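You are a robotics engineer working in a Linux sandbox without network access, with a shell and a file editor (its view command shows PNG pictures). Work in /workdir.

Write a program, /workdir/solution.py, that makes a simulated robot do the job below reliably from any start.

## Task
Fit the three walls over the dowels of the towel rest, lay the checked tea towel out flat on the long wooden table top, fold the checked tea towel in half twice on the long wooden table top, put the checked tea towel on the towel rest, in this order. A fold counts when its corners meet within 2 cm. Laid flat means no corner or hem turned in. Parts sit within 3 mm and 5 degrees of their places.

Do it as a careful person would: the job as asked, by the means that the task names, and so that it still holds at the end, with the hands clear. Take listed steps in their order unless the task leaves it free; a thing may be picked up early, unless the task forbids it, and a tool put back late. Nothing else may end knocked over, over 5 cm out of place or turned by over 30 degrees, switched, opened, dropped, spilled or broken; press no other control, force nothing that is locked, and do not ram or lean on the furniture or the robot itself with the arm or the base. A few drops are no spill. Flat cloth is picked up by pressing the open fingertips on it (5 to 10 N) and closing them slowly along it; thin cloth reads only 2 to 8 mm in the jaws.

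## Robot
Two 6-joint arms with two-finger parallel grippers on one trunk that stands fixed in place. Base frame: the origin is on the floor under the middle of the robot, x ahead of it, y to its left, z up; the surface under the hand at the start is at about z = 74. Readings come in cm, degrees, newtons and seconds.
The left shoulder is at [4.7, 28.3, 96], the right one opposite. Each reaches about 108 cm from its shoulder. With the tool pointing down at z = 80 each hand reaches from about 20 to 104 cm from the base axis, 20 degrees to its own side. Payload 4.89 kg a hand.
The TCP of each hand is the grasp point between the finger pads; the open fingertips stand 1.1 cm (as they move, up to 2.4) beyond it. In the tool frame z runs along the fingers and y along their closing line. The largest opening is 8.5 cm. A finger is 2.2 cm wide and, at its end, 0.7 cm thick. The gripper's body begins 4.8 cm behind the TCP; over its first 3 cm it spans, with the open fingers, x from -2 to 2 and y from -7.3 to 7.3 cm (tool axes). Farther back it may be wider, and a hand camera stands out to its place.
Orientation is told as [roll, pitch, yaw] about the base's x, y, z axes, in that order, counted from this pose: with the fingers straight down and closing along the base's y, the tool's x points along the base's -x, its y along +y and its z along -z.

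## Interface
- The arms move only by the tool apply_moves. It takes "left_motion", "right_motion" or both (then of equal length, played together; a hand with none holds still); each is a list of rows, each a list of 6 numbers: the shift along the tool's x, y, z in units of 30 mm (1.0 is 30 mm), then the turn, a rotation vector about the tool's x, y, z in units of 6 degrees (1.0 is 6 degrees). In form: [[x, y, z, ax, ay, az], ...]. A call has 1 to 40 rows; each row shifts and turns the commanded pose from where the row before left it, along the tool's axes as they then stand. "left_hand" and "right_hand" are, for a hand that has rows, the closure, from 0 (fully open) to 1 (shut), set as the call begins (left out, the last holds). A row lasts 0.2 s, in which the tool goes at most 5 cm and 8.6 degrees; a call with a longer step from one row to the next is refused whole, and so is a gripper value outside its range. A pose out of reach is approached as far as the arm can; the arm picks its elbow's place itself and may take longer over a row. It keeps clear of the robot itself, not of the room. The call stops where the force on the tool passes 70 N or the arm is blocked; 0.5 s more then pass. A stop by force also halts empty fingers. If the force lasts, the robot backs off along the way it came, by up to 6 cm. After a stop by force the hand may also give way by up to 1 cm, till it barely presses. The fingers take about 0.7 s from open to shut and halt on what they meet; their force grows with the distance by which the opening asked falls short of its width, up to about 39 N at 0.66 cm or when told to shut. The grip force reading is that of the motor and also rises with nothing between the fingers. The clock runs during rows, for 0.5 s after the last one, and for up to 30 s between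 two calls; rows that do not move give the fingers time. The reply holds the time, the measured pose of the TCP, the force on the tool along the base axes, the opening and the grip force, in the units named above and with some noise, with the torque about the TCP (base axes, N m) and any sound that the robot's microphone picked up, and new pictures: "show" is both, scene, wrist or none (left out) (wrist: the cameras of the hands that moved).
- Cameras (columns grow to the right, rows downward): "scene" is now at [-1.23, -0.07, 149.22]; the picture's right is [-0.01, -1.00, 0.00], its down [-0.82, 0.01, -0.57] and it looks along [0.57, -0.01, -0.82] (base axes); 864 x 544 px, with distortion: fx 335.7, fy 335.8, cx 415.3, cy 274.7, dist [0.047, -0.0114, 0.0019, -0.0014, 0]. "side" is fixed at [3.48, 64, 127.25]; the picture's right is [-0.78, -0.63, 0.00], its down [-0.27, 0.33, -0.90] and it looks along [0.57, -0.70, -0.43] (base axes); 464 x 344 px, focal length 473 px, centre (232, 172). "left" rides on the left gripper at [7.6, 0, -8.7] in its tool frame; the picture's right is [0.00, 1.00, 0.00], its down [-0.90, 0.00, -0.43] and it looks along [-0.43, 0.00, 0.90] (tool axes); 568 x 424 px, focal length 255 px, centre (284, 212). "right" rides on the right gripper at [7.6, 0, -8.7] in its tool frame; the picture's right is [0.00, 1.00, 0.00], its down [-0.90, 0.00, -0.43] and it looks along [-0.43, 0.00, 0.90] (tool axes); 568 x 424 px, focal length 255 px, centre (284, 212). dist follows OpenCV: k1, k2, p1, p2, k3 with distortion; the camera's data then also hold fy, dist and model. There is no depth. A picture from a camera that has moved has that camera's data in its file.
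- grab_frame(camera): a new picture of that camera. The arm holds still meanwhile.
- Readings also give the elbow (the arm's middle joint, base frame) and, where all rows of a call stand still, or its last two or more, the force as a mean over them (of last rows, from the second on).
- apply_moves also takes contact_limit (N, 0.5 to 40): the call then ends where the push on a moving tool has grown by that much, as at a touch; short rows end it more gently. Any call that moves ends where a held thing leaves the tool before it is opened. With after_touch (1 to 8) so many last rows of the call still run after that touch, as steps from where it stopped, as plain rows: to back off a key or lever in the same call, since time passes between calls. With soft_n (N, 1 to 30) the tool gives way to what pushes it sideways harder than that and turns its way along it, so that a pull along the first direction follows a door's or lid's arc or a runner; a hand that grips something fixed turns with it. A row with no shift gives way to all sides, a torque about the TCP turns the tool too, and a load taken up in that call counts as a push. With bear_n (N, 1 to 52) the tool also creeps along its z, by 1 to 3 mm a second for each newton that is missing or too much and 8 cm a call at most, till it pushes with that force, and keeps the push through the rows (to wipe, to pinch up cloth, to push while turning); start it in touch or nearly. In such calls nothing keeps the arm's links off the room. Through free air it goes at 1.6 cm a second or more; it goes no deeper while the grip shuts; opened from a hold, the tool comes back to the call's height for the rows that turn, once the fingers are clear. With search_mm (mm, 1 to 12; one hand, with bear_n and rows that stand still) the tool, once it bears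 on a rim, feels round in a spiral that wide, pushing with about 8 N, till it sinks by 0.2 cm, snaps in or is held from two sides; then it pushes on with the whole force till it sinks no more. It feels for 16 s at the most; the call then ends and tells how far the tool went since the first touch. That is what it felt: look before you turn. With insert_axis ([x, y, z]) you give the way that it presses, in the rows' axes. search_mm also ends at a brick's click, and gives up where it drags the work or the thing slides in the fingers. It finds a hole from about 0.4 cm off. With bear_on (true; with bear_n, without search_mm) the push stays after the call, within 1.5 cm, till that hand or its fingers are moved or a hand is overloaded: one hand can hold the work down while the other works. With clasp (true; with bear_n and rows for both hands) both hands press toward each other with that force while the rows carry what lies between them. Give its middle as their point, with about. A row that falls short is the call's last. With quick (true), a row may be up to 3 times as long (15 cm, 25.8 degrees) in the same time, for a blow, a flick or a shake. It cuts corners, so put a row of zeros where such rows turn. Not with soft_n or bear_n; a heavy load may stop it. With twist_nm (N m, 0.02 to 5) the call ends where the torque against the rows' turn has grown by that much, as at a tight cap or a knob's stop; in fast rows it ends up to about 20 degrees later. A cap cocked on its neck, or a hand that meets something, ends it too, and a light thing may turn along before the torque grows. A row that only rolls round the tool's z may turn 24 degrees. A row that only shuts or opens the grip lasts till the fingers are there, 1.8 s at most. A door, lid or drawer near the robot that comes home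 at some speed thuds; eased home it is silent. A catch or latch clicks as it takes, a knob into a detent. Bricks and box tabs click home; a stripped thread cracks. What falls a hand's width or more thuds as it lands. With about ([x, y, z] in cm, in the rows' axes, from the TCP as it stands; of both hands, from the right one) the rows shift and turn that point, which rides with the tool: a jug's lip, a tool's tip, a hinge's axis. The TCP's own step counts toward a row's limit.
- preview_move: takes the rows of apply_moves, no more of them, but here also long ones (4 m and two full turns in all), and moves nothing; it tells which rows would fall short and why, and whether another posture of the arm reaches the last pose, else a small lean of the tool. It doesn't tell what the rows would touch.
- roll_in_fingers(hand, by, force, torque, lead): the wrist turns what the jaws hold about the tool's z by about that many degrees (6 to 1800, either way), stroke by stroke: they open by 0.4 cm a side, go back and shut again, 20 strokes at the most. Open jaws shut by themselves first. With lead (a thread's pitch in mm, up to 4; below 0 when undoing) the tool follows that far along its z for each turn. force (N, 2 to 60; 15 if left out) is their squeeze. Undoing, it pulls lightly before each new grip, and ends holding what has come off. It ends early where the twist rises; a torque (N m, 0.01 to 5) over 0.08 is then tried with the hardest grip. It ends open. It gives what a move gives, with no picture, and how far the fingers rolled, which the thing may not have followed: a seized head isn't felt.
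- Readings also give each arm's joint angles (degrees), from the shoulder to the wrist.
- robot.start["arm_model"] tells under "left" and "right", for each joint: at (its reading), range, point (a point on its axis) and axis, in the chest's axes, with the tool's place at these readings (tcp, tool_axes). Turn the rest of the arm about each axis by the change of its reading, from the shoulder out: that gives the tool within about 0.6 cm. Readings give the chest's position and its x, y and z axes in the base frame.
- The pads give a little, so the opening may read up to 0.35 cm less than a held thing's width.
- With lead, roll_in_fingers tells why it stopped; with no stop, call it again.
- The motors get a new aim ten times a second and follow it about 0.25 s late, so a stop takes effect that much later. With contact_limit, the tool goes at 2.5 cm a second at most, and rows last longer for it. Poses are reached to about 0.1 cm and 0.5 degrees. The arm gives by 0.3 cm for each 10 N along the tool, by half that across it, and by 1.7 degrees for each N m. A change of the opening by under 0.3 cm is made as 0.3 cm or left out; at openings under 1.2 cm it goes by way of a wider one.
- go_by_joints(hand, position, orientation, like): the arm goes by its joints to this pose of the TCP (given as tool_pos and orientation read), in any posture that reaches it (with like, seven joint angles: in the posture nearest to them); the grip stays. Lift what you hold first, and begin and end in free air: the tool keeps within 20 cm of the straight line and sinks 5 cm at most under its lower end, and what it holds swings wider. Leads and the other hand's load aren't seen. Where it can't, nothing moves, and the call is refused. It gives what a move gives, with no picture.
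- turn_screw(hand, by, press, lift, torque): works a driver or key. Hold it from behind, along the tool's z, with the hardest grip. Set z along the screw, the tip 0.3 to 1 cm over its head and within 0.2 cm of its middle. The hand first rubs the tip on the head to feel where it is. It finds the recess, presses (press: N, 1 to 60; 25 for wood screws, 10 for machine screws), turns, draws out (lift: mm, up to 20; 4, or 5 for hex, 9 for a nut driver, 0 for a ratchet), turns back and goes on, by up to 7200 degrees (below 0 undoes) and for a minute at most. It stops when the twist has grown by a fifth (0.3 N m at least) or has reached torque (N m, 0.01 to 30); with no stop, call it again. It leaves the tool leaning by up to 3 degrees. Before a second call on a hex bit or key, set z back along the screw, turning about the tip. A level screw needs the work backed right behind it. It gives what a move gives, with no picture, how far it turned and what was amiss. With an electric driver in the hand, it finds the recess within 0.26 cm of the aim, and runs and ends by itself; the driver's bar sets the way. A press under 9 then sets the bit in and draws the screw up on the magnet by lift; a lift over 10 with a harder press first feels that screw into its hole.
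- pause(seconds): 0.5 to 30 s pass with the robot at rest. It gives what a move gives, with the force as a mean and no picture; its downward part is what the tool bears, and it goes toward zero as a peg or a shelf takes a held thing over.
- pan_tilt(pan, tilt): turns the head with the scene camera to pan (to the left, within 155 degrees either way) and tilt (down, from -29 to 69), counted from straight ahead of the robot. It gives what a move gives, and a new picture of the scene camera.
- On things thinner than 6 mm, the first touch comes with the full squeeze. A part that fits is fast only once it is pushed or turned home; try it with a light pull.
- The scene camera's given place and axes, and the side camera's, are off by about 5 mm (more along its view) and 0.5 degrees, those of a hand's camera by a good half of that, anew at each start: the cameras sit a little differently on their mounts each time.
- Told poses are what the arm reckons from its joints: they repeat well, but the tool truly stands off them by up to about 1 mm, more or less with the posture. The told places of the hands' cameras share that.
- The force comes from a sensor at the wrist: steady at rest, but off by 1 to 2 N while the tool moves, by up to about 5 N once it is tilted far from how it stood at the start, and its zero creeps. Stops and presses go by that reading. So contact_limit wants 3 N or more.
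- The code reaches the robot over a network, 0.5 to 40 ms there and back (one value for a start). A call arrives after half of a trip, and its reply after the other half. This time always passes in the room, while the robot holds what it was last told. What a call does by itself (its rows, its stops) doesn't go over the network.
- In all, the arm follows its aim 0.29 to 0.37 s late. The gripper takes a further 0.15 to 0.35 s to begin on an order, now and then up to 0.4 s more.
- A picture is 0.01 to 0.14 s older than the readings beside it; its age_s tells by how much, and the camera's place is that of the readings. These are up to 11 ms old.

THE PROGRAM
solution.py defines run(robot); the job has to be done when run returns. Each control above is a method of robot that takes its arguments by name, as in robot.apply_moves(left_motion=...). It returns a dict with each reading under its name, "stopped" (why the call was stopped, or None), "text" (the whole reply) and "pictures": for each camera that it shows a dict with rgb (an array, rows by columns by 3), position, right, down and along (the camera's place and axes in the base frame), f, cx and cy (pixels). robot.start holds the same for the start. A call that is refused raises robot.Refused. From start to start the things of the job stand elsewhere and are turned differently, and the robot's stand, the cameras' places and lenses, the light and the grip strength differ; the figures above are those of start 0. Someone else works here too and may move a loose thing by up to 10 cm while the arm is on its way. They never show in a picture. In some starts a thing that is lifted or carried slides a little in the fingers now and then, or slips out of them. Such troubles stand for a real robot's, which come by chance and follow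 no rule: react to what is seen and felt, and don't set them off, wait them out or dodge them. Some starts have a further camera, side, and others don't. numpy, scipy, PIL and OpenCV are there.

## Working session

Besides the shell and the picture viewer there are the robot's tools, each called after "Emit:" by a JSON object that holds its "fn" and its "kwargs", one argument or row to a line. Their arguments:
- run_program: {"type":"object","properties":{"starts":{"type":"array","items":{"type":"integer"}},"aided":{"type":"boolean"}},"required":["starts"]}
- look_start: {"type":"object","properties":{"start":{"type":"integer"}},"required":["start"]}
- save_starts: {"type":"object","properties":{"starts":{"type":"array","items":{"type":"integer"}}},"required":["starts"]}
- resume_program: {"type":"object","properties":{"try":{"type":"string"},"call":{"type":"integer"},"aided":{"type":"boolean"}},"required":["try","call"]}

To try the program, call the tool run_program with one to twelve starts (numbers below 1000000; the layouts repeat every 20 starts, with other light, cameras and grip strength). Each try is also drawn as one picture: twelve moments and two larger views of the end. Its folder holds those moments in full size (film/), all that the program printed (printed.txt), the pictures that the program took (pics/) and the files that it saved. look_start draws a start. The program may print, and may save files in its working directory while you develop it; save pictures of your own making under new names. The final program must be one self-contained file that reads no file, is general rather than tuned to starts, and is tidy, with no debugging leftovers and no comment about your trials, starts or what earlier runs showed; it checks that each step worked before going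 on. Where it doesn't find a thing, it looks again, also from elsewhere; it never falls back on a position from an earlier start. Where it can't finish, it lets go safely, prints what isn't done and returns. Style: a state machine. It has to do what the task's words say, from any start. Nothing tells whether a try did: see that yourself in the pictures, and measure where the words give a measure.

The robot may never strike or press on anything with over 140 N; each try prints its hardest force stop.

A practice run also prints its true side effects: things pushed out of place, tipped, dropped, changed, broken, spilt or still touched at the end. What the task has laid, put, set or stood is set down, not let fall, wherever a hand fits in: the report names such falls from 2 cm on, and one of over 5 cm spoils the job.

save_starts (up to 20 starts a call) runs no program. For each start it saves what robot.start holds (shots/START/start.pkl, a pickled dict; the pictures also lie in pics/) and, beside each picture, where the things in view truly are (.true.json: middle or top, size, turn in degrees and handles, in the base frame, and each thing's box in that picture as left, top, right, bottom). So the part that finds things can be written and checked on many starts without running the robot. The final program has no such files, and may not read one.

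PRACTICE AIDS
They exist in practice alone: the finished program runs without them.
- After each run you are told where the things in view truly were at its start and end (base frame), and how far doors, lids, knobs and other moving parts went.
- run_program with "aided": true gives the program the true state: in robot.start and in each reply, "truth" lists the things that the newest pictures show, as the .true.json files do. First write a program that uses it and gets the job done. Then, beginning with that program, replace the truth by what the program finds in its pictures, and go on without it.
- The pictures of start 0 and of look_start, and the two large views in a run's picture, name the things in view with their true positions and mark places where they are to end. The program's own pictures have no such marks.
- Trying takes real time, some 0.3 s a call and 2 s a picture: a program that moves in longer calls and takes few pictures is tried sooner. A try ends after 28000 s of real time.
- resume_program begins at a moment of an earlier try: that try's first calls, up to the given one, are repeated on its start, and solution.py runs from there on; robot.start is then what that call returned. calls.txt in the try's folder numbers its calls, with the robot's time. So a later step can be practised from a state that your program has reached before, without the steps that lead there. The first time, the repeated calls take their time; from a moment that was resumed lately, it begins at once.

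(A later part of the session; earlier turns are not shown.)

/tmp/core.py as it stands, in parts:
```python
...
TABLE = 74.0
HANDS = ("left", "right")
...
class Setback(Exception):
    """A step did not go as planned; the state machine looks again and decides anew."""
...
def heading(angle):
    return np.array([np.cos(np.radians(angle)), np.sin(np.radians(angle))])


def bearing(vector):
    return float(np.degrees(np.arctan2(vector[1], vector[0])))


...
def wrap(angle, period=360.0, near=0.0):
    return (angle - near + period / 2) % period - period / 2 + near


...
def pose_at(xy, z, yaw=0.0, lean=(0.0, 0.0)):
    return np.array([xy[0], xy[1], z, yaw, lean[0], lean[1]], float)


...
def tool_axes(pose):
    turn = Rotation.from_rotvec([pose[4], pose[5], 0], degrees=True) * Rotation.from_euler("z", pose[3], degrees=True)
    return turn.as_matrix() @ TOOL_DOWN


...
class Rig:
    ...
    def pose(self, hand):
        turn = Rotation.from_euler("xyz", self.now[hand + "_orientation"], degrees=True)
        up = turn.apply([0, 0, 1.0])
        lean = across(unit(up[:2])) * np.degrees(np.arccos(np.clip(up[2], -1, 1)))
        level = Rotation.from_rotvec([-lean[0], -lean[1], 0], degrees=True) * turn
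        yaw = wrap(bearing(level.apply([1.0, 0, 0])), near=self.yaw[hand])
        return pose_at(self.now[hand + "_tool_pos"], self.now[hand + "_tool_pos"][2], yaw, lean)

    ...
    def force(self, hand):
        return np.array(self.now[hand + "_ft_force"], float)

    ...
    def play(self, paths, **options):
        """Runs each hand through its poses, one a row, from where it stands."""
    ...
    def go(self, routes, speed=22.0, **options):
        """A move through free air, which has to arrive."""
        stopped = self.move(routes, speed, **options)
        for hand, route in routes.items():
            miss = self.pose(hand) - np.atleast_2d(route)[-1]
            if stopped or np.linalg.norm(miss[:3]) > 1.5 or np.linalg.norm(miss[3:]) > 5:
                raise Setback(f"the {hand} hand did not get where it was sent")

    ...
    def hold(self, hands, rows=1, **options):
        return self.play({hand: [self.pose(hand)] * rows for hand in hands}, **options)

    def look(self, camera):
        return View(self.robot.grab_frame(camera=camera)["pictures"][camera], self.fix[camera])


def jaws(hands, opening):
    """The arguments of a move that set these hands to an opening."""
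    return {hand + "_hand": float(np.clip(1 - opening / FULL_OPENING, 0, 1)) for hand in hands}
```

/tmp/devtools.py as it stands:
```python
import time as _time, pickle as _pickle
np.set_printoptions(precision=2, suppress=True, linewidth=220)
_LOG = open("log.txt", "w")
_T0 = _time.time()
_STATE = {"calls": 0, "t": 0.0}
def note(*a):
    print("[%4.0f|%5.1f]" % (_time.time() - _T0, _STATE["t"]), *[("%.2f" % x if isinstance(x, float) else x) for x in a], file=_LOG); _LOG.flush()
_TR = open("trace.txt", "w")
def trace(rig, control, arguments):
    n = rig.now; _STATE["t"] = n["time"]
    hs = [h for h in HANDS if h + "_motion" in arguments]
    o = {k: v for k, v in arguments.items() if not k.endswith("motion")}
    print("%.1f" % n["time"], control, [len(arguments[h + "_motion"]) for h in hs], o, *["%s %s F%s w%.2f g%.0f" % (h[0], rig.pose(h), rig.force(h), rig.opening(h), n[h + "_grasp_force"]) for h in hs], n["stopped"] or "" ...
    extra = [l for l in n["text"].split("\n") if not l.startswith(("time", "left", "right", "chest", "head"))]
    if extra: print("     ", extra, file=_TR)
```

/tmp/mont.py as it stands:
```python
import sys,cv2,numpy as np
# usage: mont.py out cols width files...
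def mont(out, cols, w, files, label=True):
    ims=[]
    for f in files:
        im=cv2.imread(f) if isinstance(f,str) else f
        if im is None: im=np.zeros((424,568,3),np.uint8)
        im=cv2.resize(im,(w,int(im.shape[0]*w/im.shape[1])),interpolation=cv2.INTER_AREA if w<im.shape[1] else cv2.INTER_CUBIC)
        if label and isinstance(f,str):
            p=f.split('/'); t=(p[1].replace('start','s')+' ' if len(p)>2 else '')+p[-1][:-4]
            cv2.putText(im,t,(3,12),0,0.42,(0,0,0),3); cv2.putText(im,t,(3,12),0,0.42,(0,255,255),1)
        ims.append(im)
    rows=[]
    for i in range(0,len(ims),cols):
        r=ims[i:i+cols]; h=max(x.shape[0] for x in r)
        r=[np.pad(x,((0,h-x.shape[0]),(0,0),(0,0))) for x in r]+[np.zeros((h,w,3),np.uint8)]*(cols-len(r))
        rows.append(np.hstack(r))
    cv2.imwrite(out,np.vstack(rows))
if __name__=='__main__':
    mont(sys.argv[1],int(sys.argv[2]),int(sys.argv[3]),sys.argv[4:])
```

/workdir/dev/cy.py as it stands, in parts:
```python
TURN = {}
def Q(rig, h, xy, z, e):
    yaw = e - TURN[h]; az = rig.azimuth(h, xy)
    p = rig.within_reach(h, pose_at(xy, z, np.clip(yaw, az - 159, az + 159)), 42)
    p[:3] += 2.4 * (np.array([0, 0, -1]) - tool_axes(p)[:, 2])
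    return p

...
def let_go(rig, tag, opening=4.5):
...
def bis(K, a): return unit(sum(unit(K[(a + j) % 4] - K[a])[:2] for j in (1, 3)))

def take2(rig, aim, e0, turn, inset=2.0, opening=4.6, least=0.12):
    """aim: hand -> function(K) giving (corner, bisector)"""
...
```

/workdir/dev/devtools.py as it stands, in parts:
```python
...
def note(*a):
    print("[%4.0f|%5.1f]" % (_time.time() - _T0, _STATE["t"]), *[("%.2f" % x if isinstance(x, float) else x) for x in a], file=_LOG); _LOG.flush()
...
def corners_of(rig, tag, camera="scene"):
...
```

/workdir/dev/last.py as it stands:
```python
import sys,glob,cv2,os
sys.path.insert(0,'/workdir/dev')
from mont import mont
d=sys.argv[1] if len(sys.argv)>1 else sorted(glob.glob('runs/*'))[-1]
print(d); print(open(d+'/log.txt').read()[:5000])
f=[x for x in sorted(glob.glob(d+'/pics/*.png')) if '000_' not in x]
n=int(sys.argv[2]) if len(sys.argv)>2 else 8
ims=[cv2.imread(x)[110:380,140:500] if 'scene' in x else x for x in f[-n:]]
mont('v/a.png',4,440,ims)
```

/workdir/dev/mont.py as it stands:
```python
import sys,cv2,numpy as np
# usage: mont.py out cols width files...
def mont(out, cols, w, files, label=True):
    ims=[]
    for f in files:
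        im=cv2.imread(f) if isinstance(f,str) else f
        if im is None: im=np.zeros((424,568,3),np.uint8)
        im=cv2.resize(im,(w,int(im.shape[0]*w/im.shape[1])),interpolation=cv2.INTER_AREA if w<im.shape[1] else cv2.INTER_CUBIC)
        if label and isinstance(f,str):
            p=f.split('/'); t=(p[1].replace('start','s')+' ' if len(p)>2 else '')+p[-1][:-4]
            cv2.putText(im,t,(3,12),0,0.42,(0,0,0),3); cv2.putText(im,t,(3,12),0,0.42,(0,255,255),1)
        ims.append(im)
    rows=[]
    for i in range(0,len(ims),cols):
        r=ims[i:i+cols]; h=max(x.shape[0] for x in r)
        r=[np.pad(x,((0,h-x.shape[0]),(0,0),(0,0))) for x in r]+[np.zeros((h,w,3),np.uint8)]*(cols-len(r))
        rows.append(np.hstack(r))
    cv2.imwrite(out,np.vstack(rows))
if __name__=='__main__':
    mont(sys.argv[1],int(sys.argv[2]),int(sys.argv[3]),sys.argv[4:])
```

```bash
cd /workdir; python3 dev/last.py $(ls -d runs/* | tail -1) 16
```

```text
runs/016_start0
[   3|  0.0] start [[63.0, 5.8, 74.2], [63.7, 50.3, 74.3], [35.1, 50.1, 75.5], [34.4, 6.9, 74.7]] 0.97 75.50
[   4|  0.0]    take [[63.0, 5.8, 74.2], [63.7, 50.3, 74.3], [35.1, 50.1, 75.5], [34.4, 6.9, 74.7]] 0.97 75.50
[  80|185.2] pinched ['right', 'left'] z [np.float64(76.26), np.float64(76.29)] dt 10.10 [(0.15, 2.2), (0.29, 5.9)] [(0.11, 0.1, array([-0.1,  0.4, -1.1])), (0.24, 5.2, array([ 1.2,  0.5, -0.4]))]
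[  90|186.8]    take [[62.5, 6.0, 77.1], [64.5, 48.8, 74.3], [35.0, 49.9, 74.8], [35.2, 6.0, 74.2]] 0.94 77.10
[ 153|200.9] pinched ['right'] z [np.float64(76.18)] dt 6.40 [(1.08, 34.3)] [(1.08, 33.8, array([ 0.2,  0.4, -0.8]))]
[ 157|200.9] held [[62.5, 6.0, 77.1], [63.7, 48.8, 74.3], [34.2, 48.9, 74.7], [36.6, 6.9, 78.2]] 0.93 78.20
[ 191|207.2] hanging [[62.5, 5.0, 120.8], [63.5, 11.5, 79.1], [35.4, 6.9, 78.0], [36.3, 5.7, 121.8]] 0.11 121.80
[ 215|211.5] upright [[62.8, 32.4, 94.9], [63.1, 15.1, 74.1], [35.7, 9.2, 74.1], [37.0, 33.2, 95.9]] 0.59 95.90
[ 235|214.6] near [[62.6, 15.0, 82.4], [63.1, 15.1, 74.1], [35.7, 9.1, 74.1], [36.5, 15.8, 83.4]] 0.50 83.40
[ 252|217.0] laid [[62.8, 14.9, 75.8], [63.1, 15.2, 74.1], [36.5, 7.5, 74.1], [36.3, 9.8, 76.4]] 0.50 77.50
[ 270|222.1] fold1 [[62.4, 14.4, 76.1], [62.5, 14.9, 74.1], [36.3, 7.6, 74.1], [36.8, 8.4, 74.3]] 0.50 77.30
[ 270|222.1]    gaps [2.1, 1.0, 26.4, 27.2, 27.0, 26.5]
```

View /workdir/v/a.png

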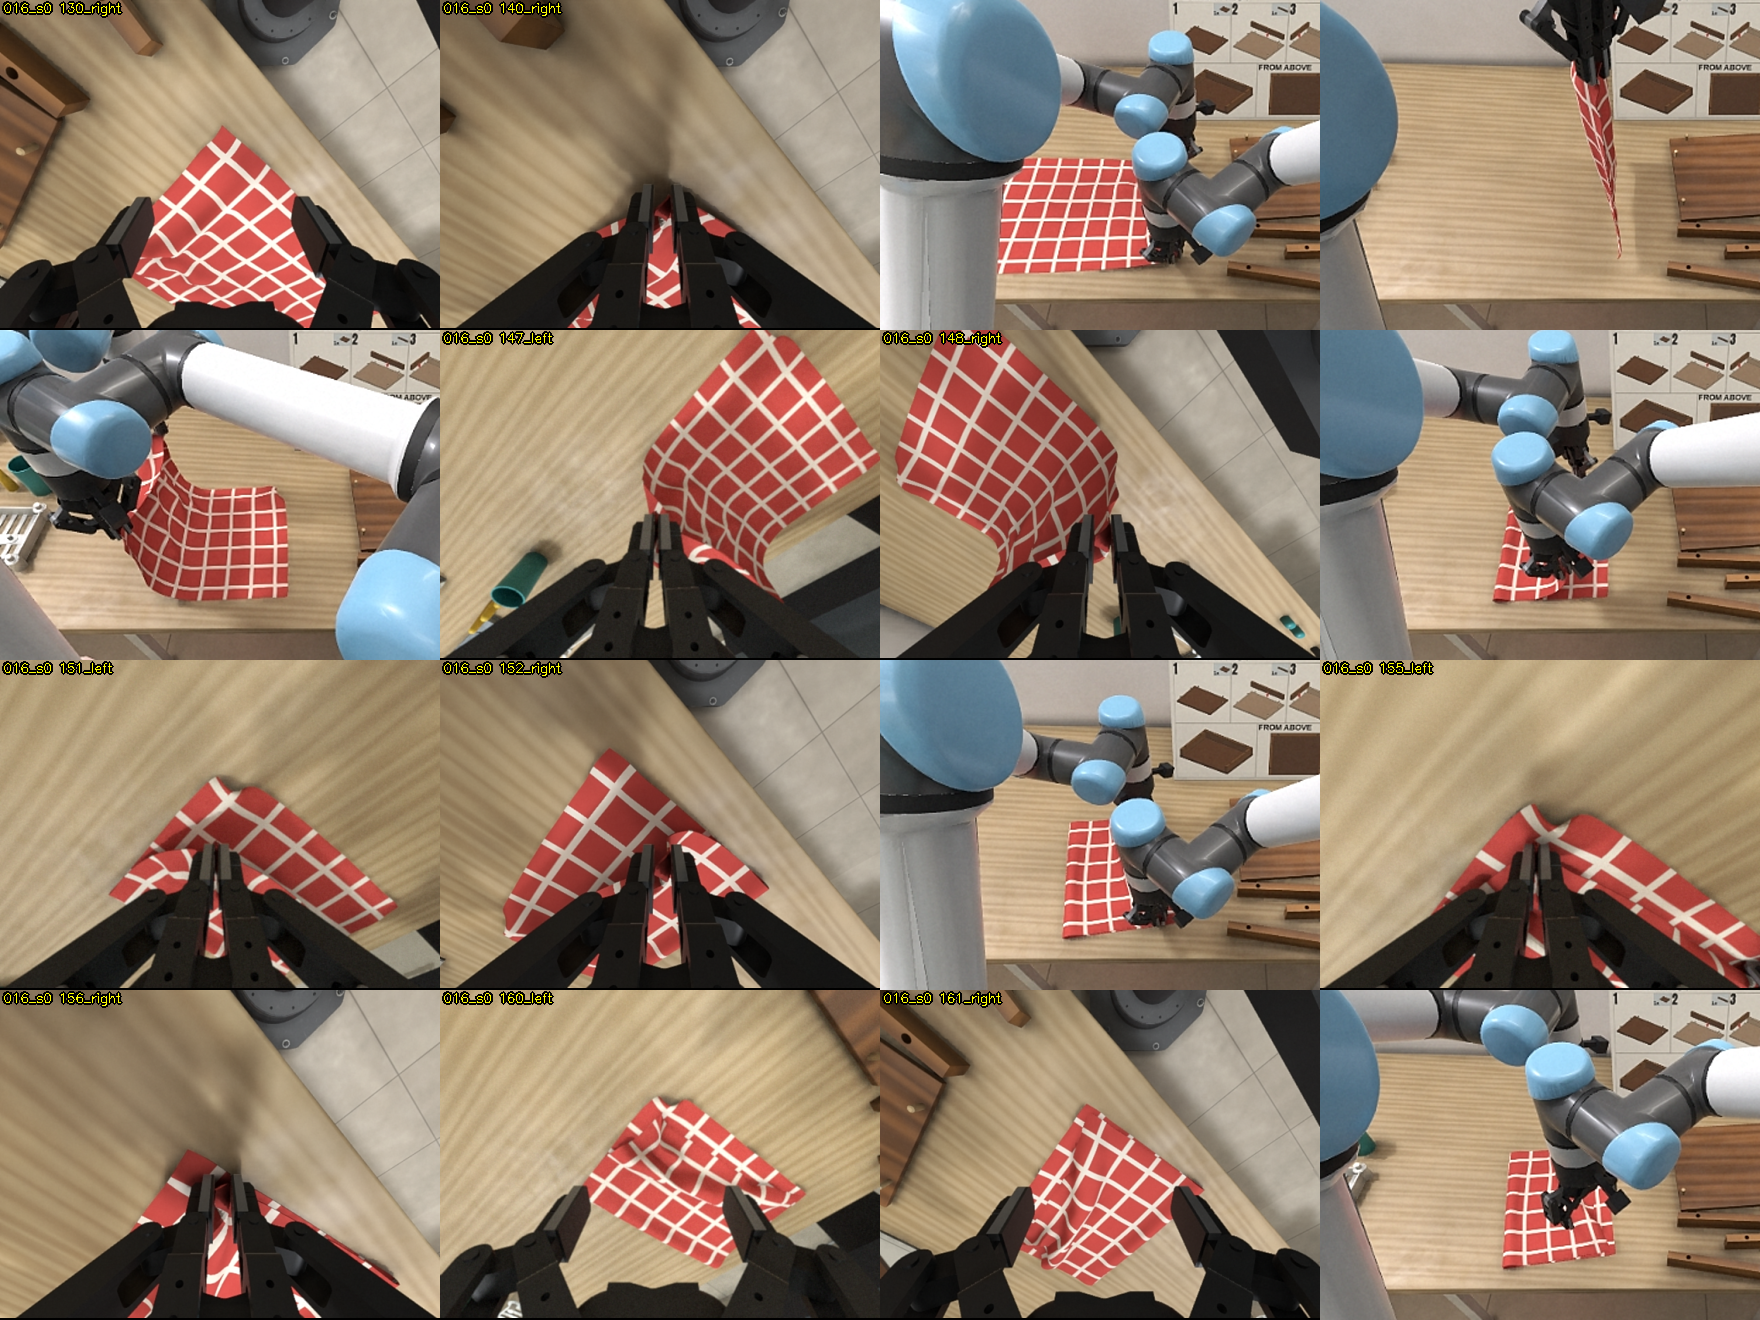

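```bash
cd /workdir; cat >> dev/cy.py <<'E'

def glide(rig, path, seconds, **options):
    """path: s in 0..1 -> {hand: pose}; eased at both ends"""
    n = int(np.ceil(seconds / 0.2))
    poses = [path((1 - np.cos(np.pi * (i + 1) / n)) / 2) for i in range(n)]
    st = rig.play({h: [p[h] for p in poses] for h in poses[0]}, **options)
    for h in poses[0]:
        if st or np.linalg.norm(rig.pose(h)[:3] - poses[-1][h][:3]) > 1.5:
            note("glide", st, h, rig.pose(h), poses[-1][h], rig.now["text"][-400:]); raise Setback("glide")

def pair(rig, x, y, z, line, span, skew):
    """hands astride (x,y); line = direction from right to left; skew = exits turned toward the body (+) side"""
    v = heading(line) * span / 2
    return {"left": Q(rig, "left", np.array([x, y]) + v, z, line - 180 + skew), "right": Q(rig, "right", np.array([x, y]) - v, z, line - skew)}

def through(rig, keys, seconds):
    keys = np.array(keys, float)
    t = np.r_[0, np.cumsum(np.linalg.norm(np.diff(keys, axis=0) * [1, 1, 1, 0.2, 1, 0.1], axis=1) + 1e-3)]; t /= t[-1]
    glide(rig, lambda s: pair(rig, *[np.interp(s, t, k) for k in keys.T]), seconds)

def state(rig):
    l, r = rig.pose("left"), rig.pose("right")
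    tip = lambda p: p[:3] + 2.4 * (tool_axes(p)[:, 2] + [0, 0, 1])
    a, b = tip(l), tip(r)
    line = wrap(bearing(a - b), 360, 90)
    return [*((a + b) / 2), line, np.linalg.norm((a - b)[:2]), ((l[3] + TURN["left"] - line + 180) + (line - r[3] - TURN["right"])) / 2]

def spread(rig, tag, press=4, opening=5.5):
    for _ in range(3):
        todo = [h for h in HANDS if rig.force(h)[2] < 0.5 * press]
        if not todo: break
        rig.hold(todo, 3, bear_n=press)
    rig.hold(HANDS, 2, bear_n=press, **jaws(HANDS, opening))
    return let_go(rig, tag, opening)
E
cat > dev/c7.py <<'E'
def drape(rig, mate, length, edge, yc, tag, inset=2.0):
    k0 = state(rig); span = k0[4]
    top = TABLE + 2.4 + length - inset
    x0 = edge + 2
    keys = [k0] + [[k0[0] + (x0 - k0[0]) * m, k0[1] + (yc - k0[1]) * m, k0[2] + (top - k0[2]) * s, k0[3] + (90 - k0[3]) * m, span, 45 * (1 - s ** 3)] for s, m in ((0.25, 0.1), (0.5, 0.4), (0.75, 0.8), (1, 1))]
    through(rig, keys, 3 + length / 15)
    corners_of(rig, "hanging")
    through(rig, [keys[-1], [x0, yc, top, 90, span, -35]], 1.2)
    K = corners_of(rig, "hanging")
    half = length / 2
    up = [x0 + half + 11, yc, TABLE + 2.4 + half - inset - 1.0, 90, span, -35]
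    through(rig, [[x0, yc, top, 90, span, -35], [x0 + 13, yc, top - 6, 90, span, -35], up], 4)
    K = corners_of(rig, "upright")
    for h in HANDS: rig.look(h)
    low = mate(K); m = (low["left"] + low["right"]) / 2
    near = [m[0] + 7, m[1], TABLE + 9, 90, span, 45]
    through(rig, [up, [m[0] + half - 1, m[1], up[2] - 1, 90, span, 0], near], 3.5)
    K = corners_of(rig, "near")
    for h in HANDS: rig.look(h)
    low = mate(K); line = bearing(low["left"] - low["right"])
    m = (low["left"] + low["right"]) / 2 + 0.7 * inset * heading(line - 90)
    through(rig, [near, [m[0] + 1, m[1], TABLE + 4.2, line, span, 45], [m[0], m[1], TABLE + 3.0, line, span + 0.4, 45]], 1.6)
    corners_of(rig, "laid")
    return spread(rig, tag)

def fold1(rig, K):
    right_edge = np.argsort(K[:, 1])[:2]; n, f = sorted(right_edge, key=lambda i: K[i, 0])
    idx = {"left": n, "right": f}
    e = {"left": 45, "right": 135}; turn = {"right": 0, "left": 0}
    take2(rig, {h: (lambda K, i=i: (K[i, :2], bis(K, i))) for h, i in idx.items()}, e, turn, inset=2.4, opening=4.0)
    return drape(rig, lambda K: {h: K[i ^ 1, :2] for h, i in idx.items()}, 45, 30, 20, "fold1", 2.4), idx

def main(rig, robot):
    K = corners_of(rig, "start")
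    K, idx = fold1(rig, K)
    rig.go({"left": pose_at((45, 50), 105, 0), "right": pose_at((45, -20), 105, 0)})
    corners_of(rig, "end")
E
cat dev/core.py dev/devtools.py dev/cy.py dev/c7.py > solution.py
```

```text
(no output)
```

Emit:
{"fn": "resume_program", "kwargs": {
  "try": "011_start0",
  "call": 84,
  "aided": true
}}

```text
start 0: the program crashed; ended at 216 s after 37 calls; force stops 0; side effects: tea towel is still touched; picture: runs/017_start0/film.png
truly, at the start (base frame, cm): towel rest middle [59.5, -20.5, 75.5], turned -85.0 degrees; long wall middle [42.9, -20.7, 75.8], turned -92.0 degrees; short wall middle [38.6, -25.6, 75.8], turned -88.0 degrees; short wall middle [32.8, -13.7, 75.8], turned -99.0 degrees; checked tea towel middle [58.2, 27.0, 76.5], its own corners [[62.2, 36.5, 76.3], [50.5, 26.9, 75.8], [50.6, 21.5, 77.7], [67.2, 25.4, 74.1]], 21% lying open; long wooden table top top [64.0, 10.0, 74.0], turned 90.0 degrees; towel rest top [58.6, -20.6, 75.2], turned -85.0 degrees; sponge box middle [64.0, -55.5, 75.8], turned -90.0 degrees; descaler box middle [54.5, -48.0, 75.4], turned 0.0 degrees; scourer box middle [51.5, -56.5, 75.9], turned 0.0 degrees; towel rest leaflet middle [86.9, -10.6, 87.3], turned -89.0 degrees; glove box middle [41.0, -48.0, 75.3], turned 0.0 degrees; dish soap box middle [39.0, -56.5, 75.5], turned 0.0 degrees; brown carton left top flap middle [57.0, -73.0, 74.9], turned to 0.0 degrees (shut 90.0, open 0.0)
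truly, at the end (base frame, cm): towel rest middle [59.5, -20.5, 75.5], turned -85.0 degrees; long wall middle [42.9, -20.7, 75.8], turned -92.0 degrees; short wall middle [38.6, -25.6, 75.8], turned -88.0 degrees; short wall middle [32.8, -13.7, 75.8], turned -99.0 degrees; checked tea towel middle [57.8, 20.4, 80.8], its own corners [[66.9, 6.2, 94.3], [42.1, 13.8, 75.4], [38.2, 31.3, 74.1], [65.6, 34.5, 93.8]], 51% lying open; long wooden table top top [64.0, 10.0, 74.0], turned 90.0 degrees; towel rest top [58.6, -20.6, 75.2], turned -85.0 degrees; towel rest leaflet middle [86.9, -10.6, 87.3], turned -89.0 degrees; cutlery cup middle [63.5, 67.5, 78.3], turned -90.0 degrees
truly, parts that move: brown carton left top flap turns from 90 (shut) to 0 (open) degrees: 0 at the start, 0 to 0 on the way, 0 at the end
Traceback (most recent call last):
  File "solution.py", line 360, in run
    main(Rig(robot), robot)
    ~~~~^^^^^^^^^^^^^^^^^^^
  File "solution.py", line 447, in main
    K, idx = fold1(rig, K)
             ~~~~~^^^^^^^^
  File "solution.py", line 443, in fold1
    return drape(rig, lambda K: {h: K[i ^ 1, :2] for h, i in idx.items()}, 45, 30, 20, "fold1", 2.4), idx
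           ~~~~~^^^^^^^^^^^^^^^^^^^^^^^^^^^^^^^^^^^^^^^^^^^^^^^^^^^^^^^^^^^^^^^^^^^^^^^^^^^^^^^^^^^^
  File "solution.py", line 429, in drape
    through(rig, [up, [m[0] + half - 1, m[1], up[2] - 1, 90, span, 0], near], 3.5)
    ~~~~~~~^^^^^^^^^^^^^^^^^^^^^^^^^^^^^^^^^^^^^^^^^^^^^^^^^^^^^^^^^^^^^^^^^^^^^^^
  File "solution.py", line 397, in through
    glide(rig, lambda s: pair(rig, *[np.interp(s, t, k) for k in keys.T]), seconds)
    ~~~~~^^^^^^^^^^^^^^^^^^^^^^^^^^^^^^^^^^^^^^^^^^^^^^^^^^^^^^^^^^^^^^^^^^^^^^^^^^
  File "solution.py", line 384, in glide
    st = rig.play({h: [p[h] for p in poses] for h in poses[0]}, **options)
  File "solution.py", line 232, in play
    self.call("apply_moves", **{hand + "_motion": rows[hand][first:first + 40] for hand in paths}, **options)
    ~~~~~~~~~^^^^^^^^^^^^^^^^^^^^^^^^^^^^^^^^^^^^^^^^^^^^^^^^^^^^^^^^^^^^^^^^^^^^^^^^^^^^^^^^^^^^^^^^^^^^^^^^
  File "solution.py", line 213, in call
    self.now = getattr(self.robot, control)(**arguments)
               ~~~~~~~~~~~~~~~~~~~~~~~~~~~~^^^^^^^^^^^^^
Refused: row 5 steps farther than a row can; nothing moved
```

```bash
cd /workdir; python3 dev/last.py $(ls -d runs/* | tail -1) 16
```

```text
runs/017_start0
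[   3|  0.0] start [[63.0, 5.8, 74.2], [63.7, 50.3, 74.3], [35.1, 50.1, 75.5], [34.4, 6.9, 74.7]] 0.97 75.50
[   4|  0.0]    take [[63.0, 5.8, 74.2], [63.7, 50.3, 74.3], [35.1, 50.1, 75.5], [34.4, 6.9, 74.7]] 0.97 75.50
[  81|183.7] pinched ['left', 'right'] z [np.float64(76.4), np.float64(76.4)] dt 10.00 [(0.0, 0.1), (0.24, 17.5)] [(0.0, 0.1, array([ 0.3,  0.3, -0.4])), (0.24, 17.6, array([ 0.9,  0.5, -1.1]))]
[  91|185.2]    take [[62.4, 5.9, 77.2], [64.5, 49.1, 74.3], [35.1, 50.0, 74.9], [34.8, 6.1, 74.7]] 0.95 77.20
[ 172|202.2] pinched ['left'] z [np.float64(76.27)] dt 9.90 [(0.29, 10.9)] [(0.29, 10.7, array([ 2.4,  0.3, -0.2]))]
[ 216|208.9] hanging [[32.1, 6.0, 117.7], [34.2, 5.5, 76.9], [29.7, 33.7, 75.8], [30.9, 33.9, 117.3]] 0.09 117.70
[ 228|210.8] hanging [[33.2, 6.0, 117.9], [29.5, 8.4, 78.4], [32.2, 31.7, 76.0], [32.1, 34.3, 117.2]] 0.10 118.00
[ 259|215.5] upright [[66.9, 6.2, 94.3], [42.1, 13.8, 75.4], [38.2, 31.3, 74.1], [65.6, 34.5, 93.8]] 0.51 94.30
```

View /workdir/v/a.png

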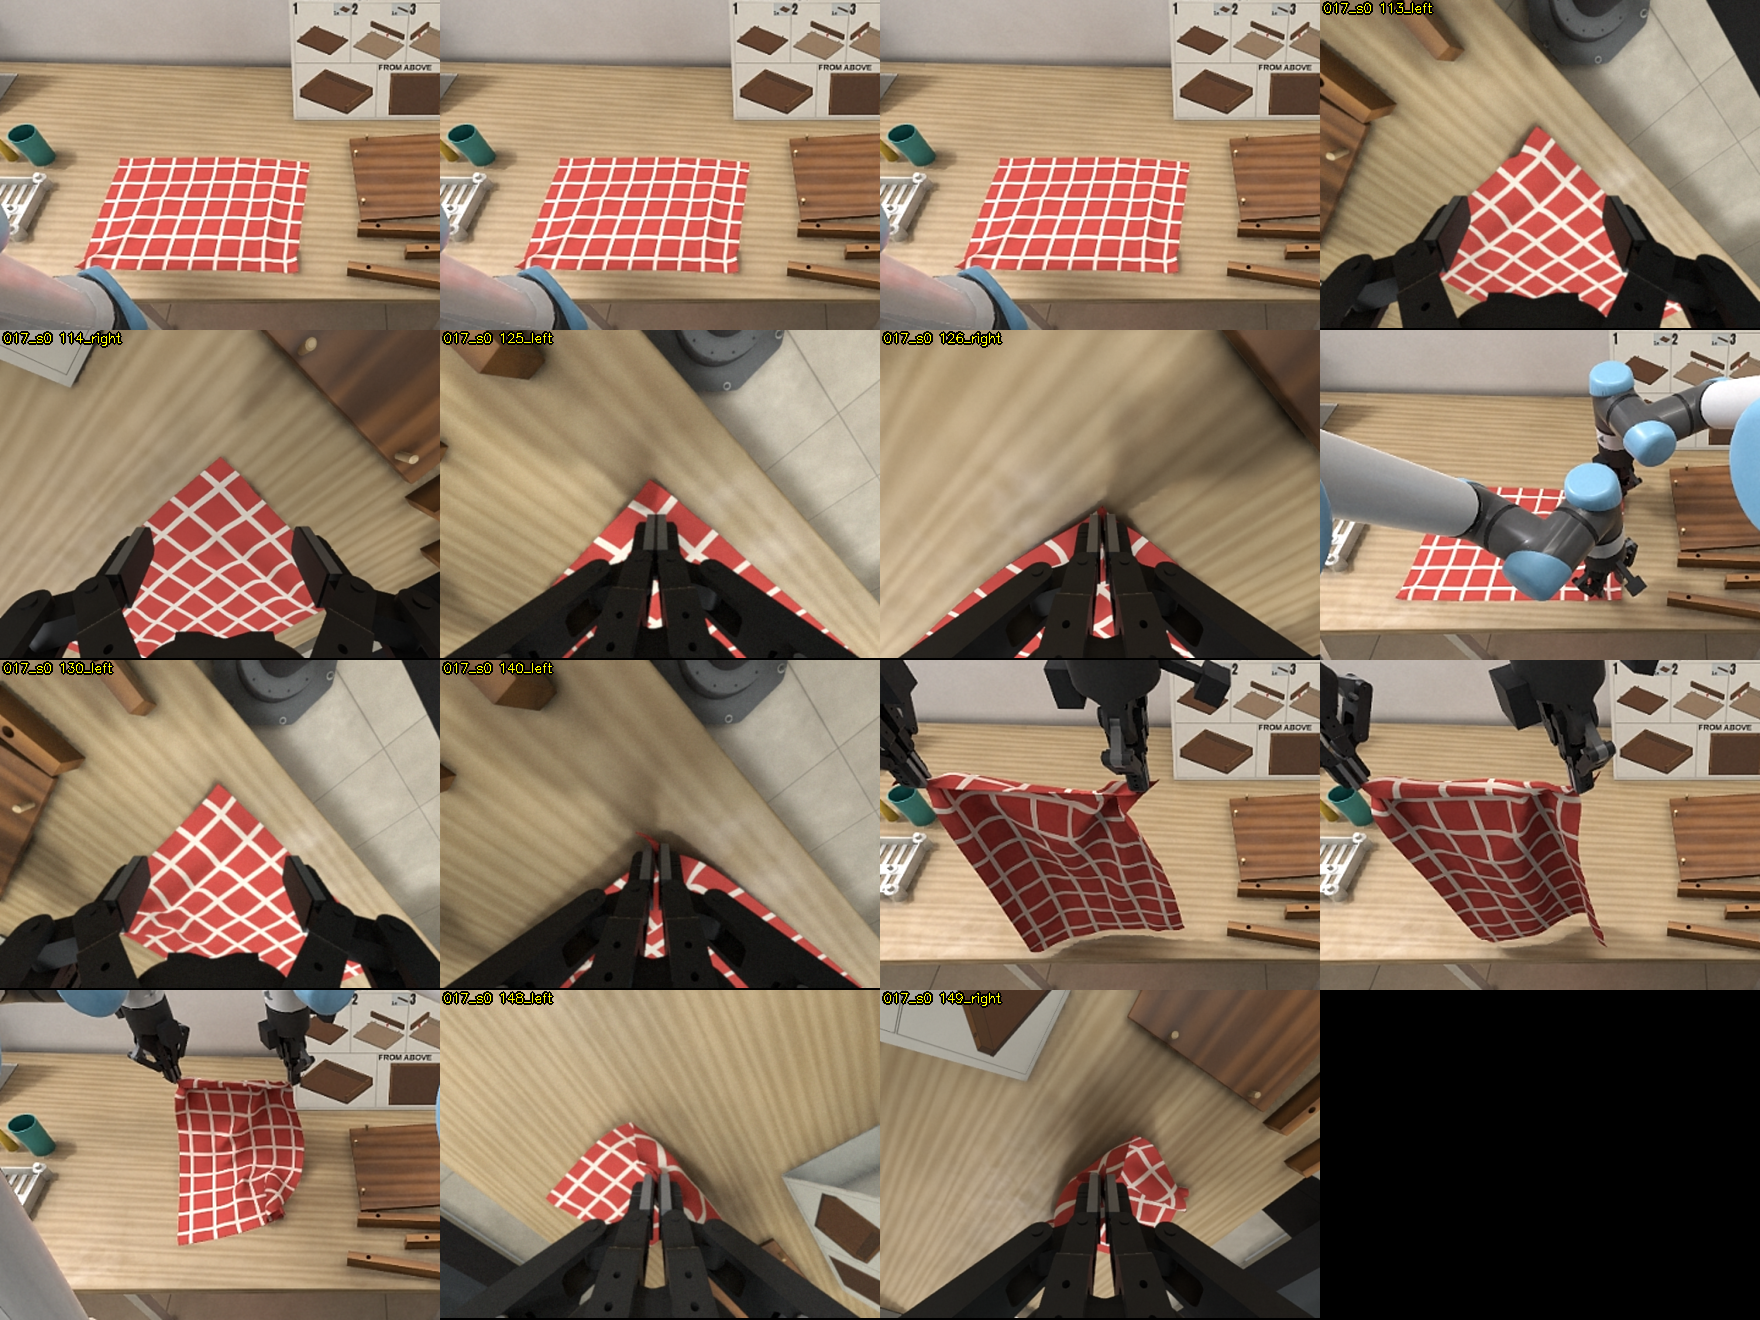

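```bash
cd /workdir; python3 - <<'E'
s=open('/workdir/dev/cy.py').read()
s=s.replace('''    n = int(np.ceil(seconds / 0.2))
    poses = [path((1 - np.cos(np.pi * (i + 1) / n)) / 2) for i in range(n)]
''','''    n = int(np.ceil(seconds / 0.2))
    for _ in range(6):
        poses = [path((1 - np.cos(np.pi * (i + 1) / n)) / 2) for i in range(n)]
        d = [np.diff([rig.pose(h)] + [p[h] for p in poses], axis=0) for h in poses[0]]
        worst = max(max(np.linalg.norm(x[:, :3], axis=1).max() / 4.8, np.linalg.norm(x[:, 3:], axis=1).max() / 8.2) for x in d)
        if worst <= 1: break
        n = int(n * worst) + 1
''')
open('/workdir/dev/cy.py','w').write(s)
E
cat > dev/c7.py <<'E'
def drape(rig, mate, length, edge, yc, tag, inset=2.0):
    k0 = state(rig); span = k0[4]
    hang = length - 0.7 * inset - 1.5
    top = TABLE + 2.4 + hang + 2.5
    x0 = edge + 2
    keys = [k0] + [[k0[0] + (x0 - k0[0]) * m, k0[1] + (yc - k0[1]) * m, k0[2] + (top - k0[2]) * s, k0[3] + (90 - k0[3]) * m, span, 45 * (1 - s ** 3)] for s, m in ((0.25, 0.1), (0.5, 0.4), (0.75, 0.8), (1, 1))]
    through(rig, keys, 3 + length / 15)
    rig.hold(HANDS, 3)
    K = corners_of(rig, "hanging")
    half = length / 2
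    up = [x0 + half + 12, yc, TABLE + 2.4 + hang - half - 0.5, 90, span, 0]
    through(rig, [keys[-1], [x0 + 15, yc, top - 6, 90, span, 0], up], 4)
    K = corners_of(rig, "upright")
    for h in HANDS: rig.look(h)
    low = mate(K); m = (low["left"] + low["right"]) / 2
    near = [m[0] + 7, m[1], TABLE + 9, 90, span, 45]
    through(rig, [up, [m[0] + half - 1, m[1], up[2] - 1, 90, span, 20], near], 3.5)
    K = corners_of(rig, "near")
    for h in HANDS: rig.look(h)
    low = mate(K); line = bearing(low["left"] - low["right"])
    m = (low["left"] + low["right"]) / 2 + 0.7 * inset * heading(line - 90)
    through(rig, [near, [m[0] + 1, m[1], TABLE + 4.2, line, span, 45], [m[0], m[1], TABLE + 3.0, line, span + 0.4, 45]], 1.6)
    corners_of(rig, "laid")
    K = spread(rig, tag)
    rig.go({"left": pose_at((45, 50), 105, 0), "right": pose_at((45, -20), 105, 0)})
    return corners_of(rig, "end")

def fold1(rig, K, edge, yc):
    right_edge = np.argsort(K[:, 1])[:2]; n, f = sorted(right_edge, key=lambda i: K[i, 0])
    idx = {"left": n, "right": f}
    e = {"left": 45, "right": 135}; turn = {"right": 0, "left": 0}
    take2(rig, {h: (lambda K, i=i: (K[i, :2], bis(K, i))) for h, i in idx.items()}, e, turn, inset=2.2, opening=5.0)
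    return drape(rig, lambda K: {h: K[i ^ 1, :2] for h, i in idx.items()}, 45, edge, yc, "fold1", 2.2), idx

def main(rig, robot):
    K = corners_of(rig, "start")
    K, idx = fold1(rig, K, 30, 20)
E
cat dev/core.py dev/devtools.py dev/cy.py dev/c7.py > solution.py
```

```text
(no output)
```

Emit:
{"fn": "resume_program", "kwargs": {
  "try": "011_start0",
  "call": 84,
  "aided": true
}}

```text
start 0: the program ran to its end; ended at 214 s after 39 calls; force stops 0; side effects: none; picture: runs/018_start0/film.png
truly, at the start (base frame, cm): towel rest middle [59.5, -20.5, 75.5], turned -85.0 degrees; long wall middle [42.9, -20.7, 75.8], turned -92.0 degrees; short wall middle [38.6, -25.6, 75.8], turned -88.0 degrees; short wall middle [32.8, -13.7, 75.8], turned -99.0 degrees; checked tea towel middle [58.2, 27.0, 76.5], its own corners [[62.2, 36.5, 76.3], [50.5, 26.9, 75.8], [50.6, 21.5, 77.7], [67.2, 25.4, 74.1]], 21% lying open; long wooden table top top [64.0, 10.0, 74.0], turned 90.0 degrees; towel rest top [58.6, -20.6, 75.2], turned -85.0 degrees; sponge box middle [64.0, -55.5, 75.8], turned -90.0 degrees; descaler box middle [54.5, -48.0, 75.4], turned 0.0 degrees; scourer box middle [51.5, -56.5, 75.9], turned 0.0 degrees; towel rest leaflet middle [86.9, -10.6, 87.3], turned -89.0 degrees; glove box middle [41.0, -48.0, 75.3], turned 0.0 degrees; dish soap box middle [39.0, -56.5, 75.5], turned 0.0 degrees; brown carton left top flap middle [57.0, -73.0, 74.9], turned to 0.0 degrees (shut 90.0, open 0.0)
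truly, at the end (base frame, cm): towel rest middle [59.5, -20.5, 75.5], turned -85.0 degrees; long wall middle [42.9, -20.7, 75.8], turned -92.0 degrees; short wall middle [38.6, -25.6, 75.8], turned -88.0 degrees; short wall middle [32.8, -13.7, 75.8], turned -99.0 degrees; checked tea towel middle [53.8, 21.1, 74.4], its own corners [[49.2, 7.1, 76.2], [49.0, 7.8, 74.1], [37.9, 31.3, 74.1], [42.3, 33.6, 74.2]], 53% lying open; long wooden table top top [64.0, 10.0, 74.0], turned 90.0 degrees; towel rest top [58.6, -20.6, 75.2], turned -85.0 degrees; cutlery cup middle [63.5, 67.5, 78.3], turned -90.0 degrees; glass tier middle [49.0, 74.8, 76.1], turned -90.0 degrees; glove box middle [41.0, -48.0, 75.3], turned 0.0 degrees; drying peg middle [63.5, 74.4, 77.4], turned -90.0 degrees; descaler box middle [54.5, -48.0, 75.4], turned 0.0 degrees
truly, parts that move: brown carton left top flap turns from 90 (shut) to 0 (open) degrees: 0 at the start, 0 to 0 on the way, 0 at the end
```

```bash
cd /workdir; python3 dev/last.py $(ls -d runs/* | tail -1) 12
```

```text
runs/018_start0
[   3|  0.0] start [[63.0, 5.8, 74.2], [63.7, 50.3, 74.3], [35.1, 50.1, 75.5], [34.4, 6.9, 74.7]] 0.97 75.50
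[   4|  0.0]    take [[63.0, 5.8, 74.2], [63.7, 50.3, 74.3], [35.1, 50.1, 75.5], [34.4, 6.9, 74.7]] 0.97 75.50
[  82|183.4] pinched ['left', 'right'] z [np.float64(76.22), np.float64(76.21)] dt 10.40 [(0.2, 39.2), (0.4, 7.9)] [(0.2, 38.4, array([ 3.4, -0.1,  0.2])), (0.35, 7.1, array([-2.1,  0.5, -0.5]))]
[ 131|191.8] hanging [[31.9, 7.2, 120.2], [34.0, 7.4, 79.7], [32.3, 33.3, 77.9], [32.0, 34.1, 118.4]] 0.09 120.20
[ 159|196.5] upright [[66.6, 7.3, 94.7], [48.8, 7.5, 74.3], [41.9, 32.5, 74.1], [66.5, 34.3, 92.7]] 0.58 94.70
[ 187|200.8] near [[51.9, 7.3, 82.4], [48.8, 7.5, 74.3], [41.9, 32.5, 74.1], [50.7, 33.8, 80.4]] 0.54 82.40
[ 205|203.2] laid [[49.9, 7.9, 76.5], [49.0, 7.8, 74.1], [38.0, 31.3, 74.1], [41.7, 33.3, 74.2]] 0.52 77.60
[ 235|211.7] fold1 [[49.2, 7.1, 76.2], [49.0, 7.8, 74.1], [37.9, 31.3, 74.1], [42.3, 33.6, 74.2]] 0.53 77.00
[ 235|211.7]    gaps [2.2, 5.0, 27.5, 26.0, 26.8, 26.7]
[ 240|214.0] end [[49.2, 7.1, 76.2], [49.0, 7.8, 74.1], [37.9, 31.3, 74.1], [42.3, 33.6, 74.2]] 0.53 77.00
```

View /workdir/v/a.png

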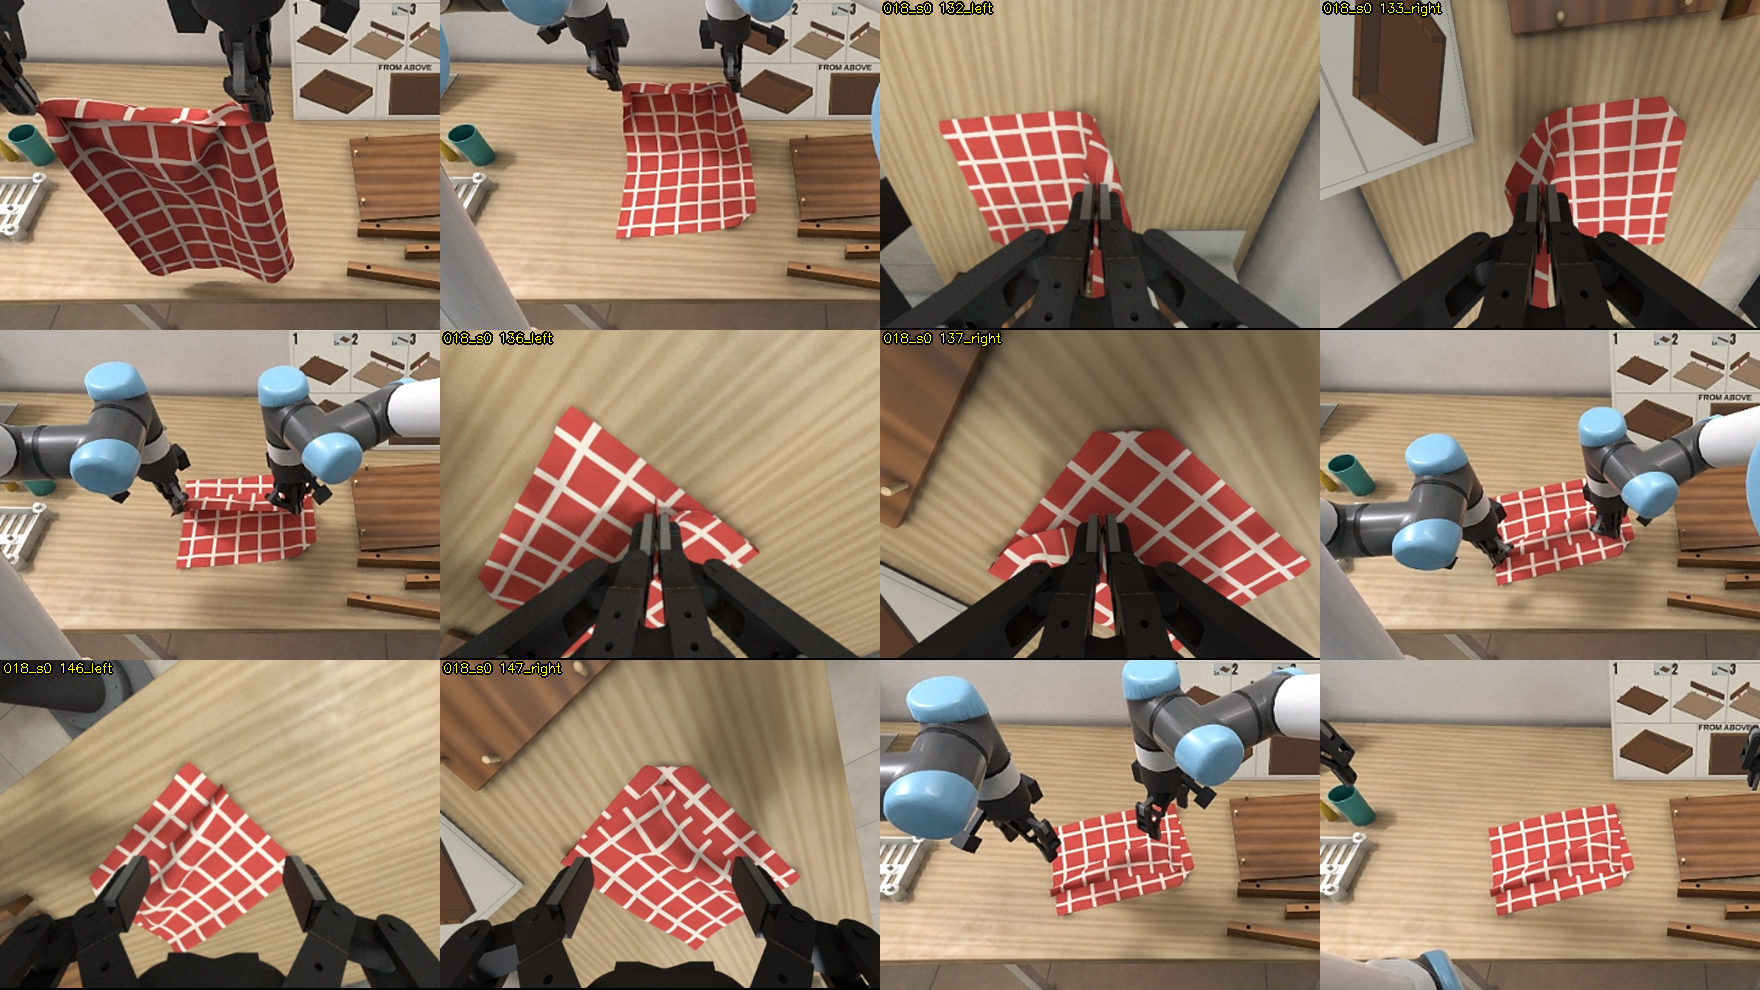

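```bash
cd /workdir; python3 - <<'E'
import sys; sys.path.insert(0,'dev')
from mont import mont
import cv2,glob
a=cv2.imread('runs/018_start0/pics/'+[f for f in sorted(__import__('os').listdir('runs/018_start0/pics')) if 'scene.png' in f][-6]) 
fs=sorted(glob.glob('runs/018_start0/pics/*scene.png')); print(fs)
ims=[cv2.resize(cv2.imread(fs[-6])[170:360,160:410],None,fx=3,fy=3,interpolation=cv2.INTER_CUBIC),'runs/018_start0/pics/137_right.png','runs/015_start0/pics/135_left.png','runs/015_start0/pics/141_right.png']
mont('v/a.png',2,800,ims)
E
```

```text
['runs/018_start0/pics/109_scene.png', 'runs/018_start0/pics/110_scene.png', 'runs/018_start0/pics/111_scene.png', 'runs/018_start0/pics/129_scene.png', 'runs/018_start0/pics/131_scene.png', 'runs/018_start0/pics/135_scene.png', 'runs/018_start0/pics/139_scene.png', 'runs/018_start0/pics/148_scene.png', 'runs/018_start0/pics/150_scene.png']
```

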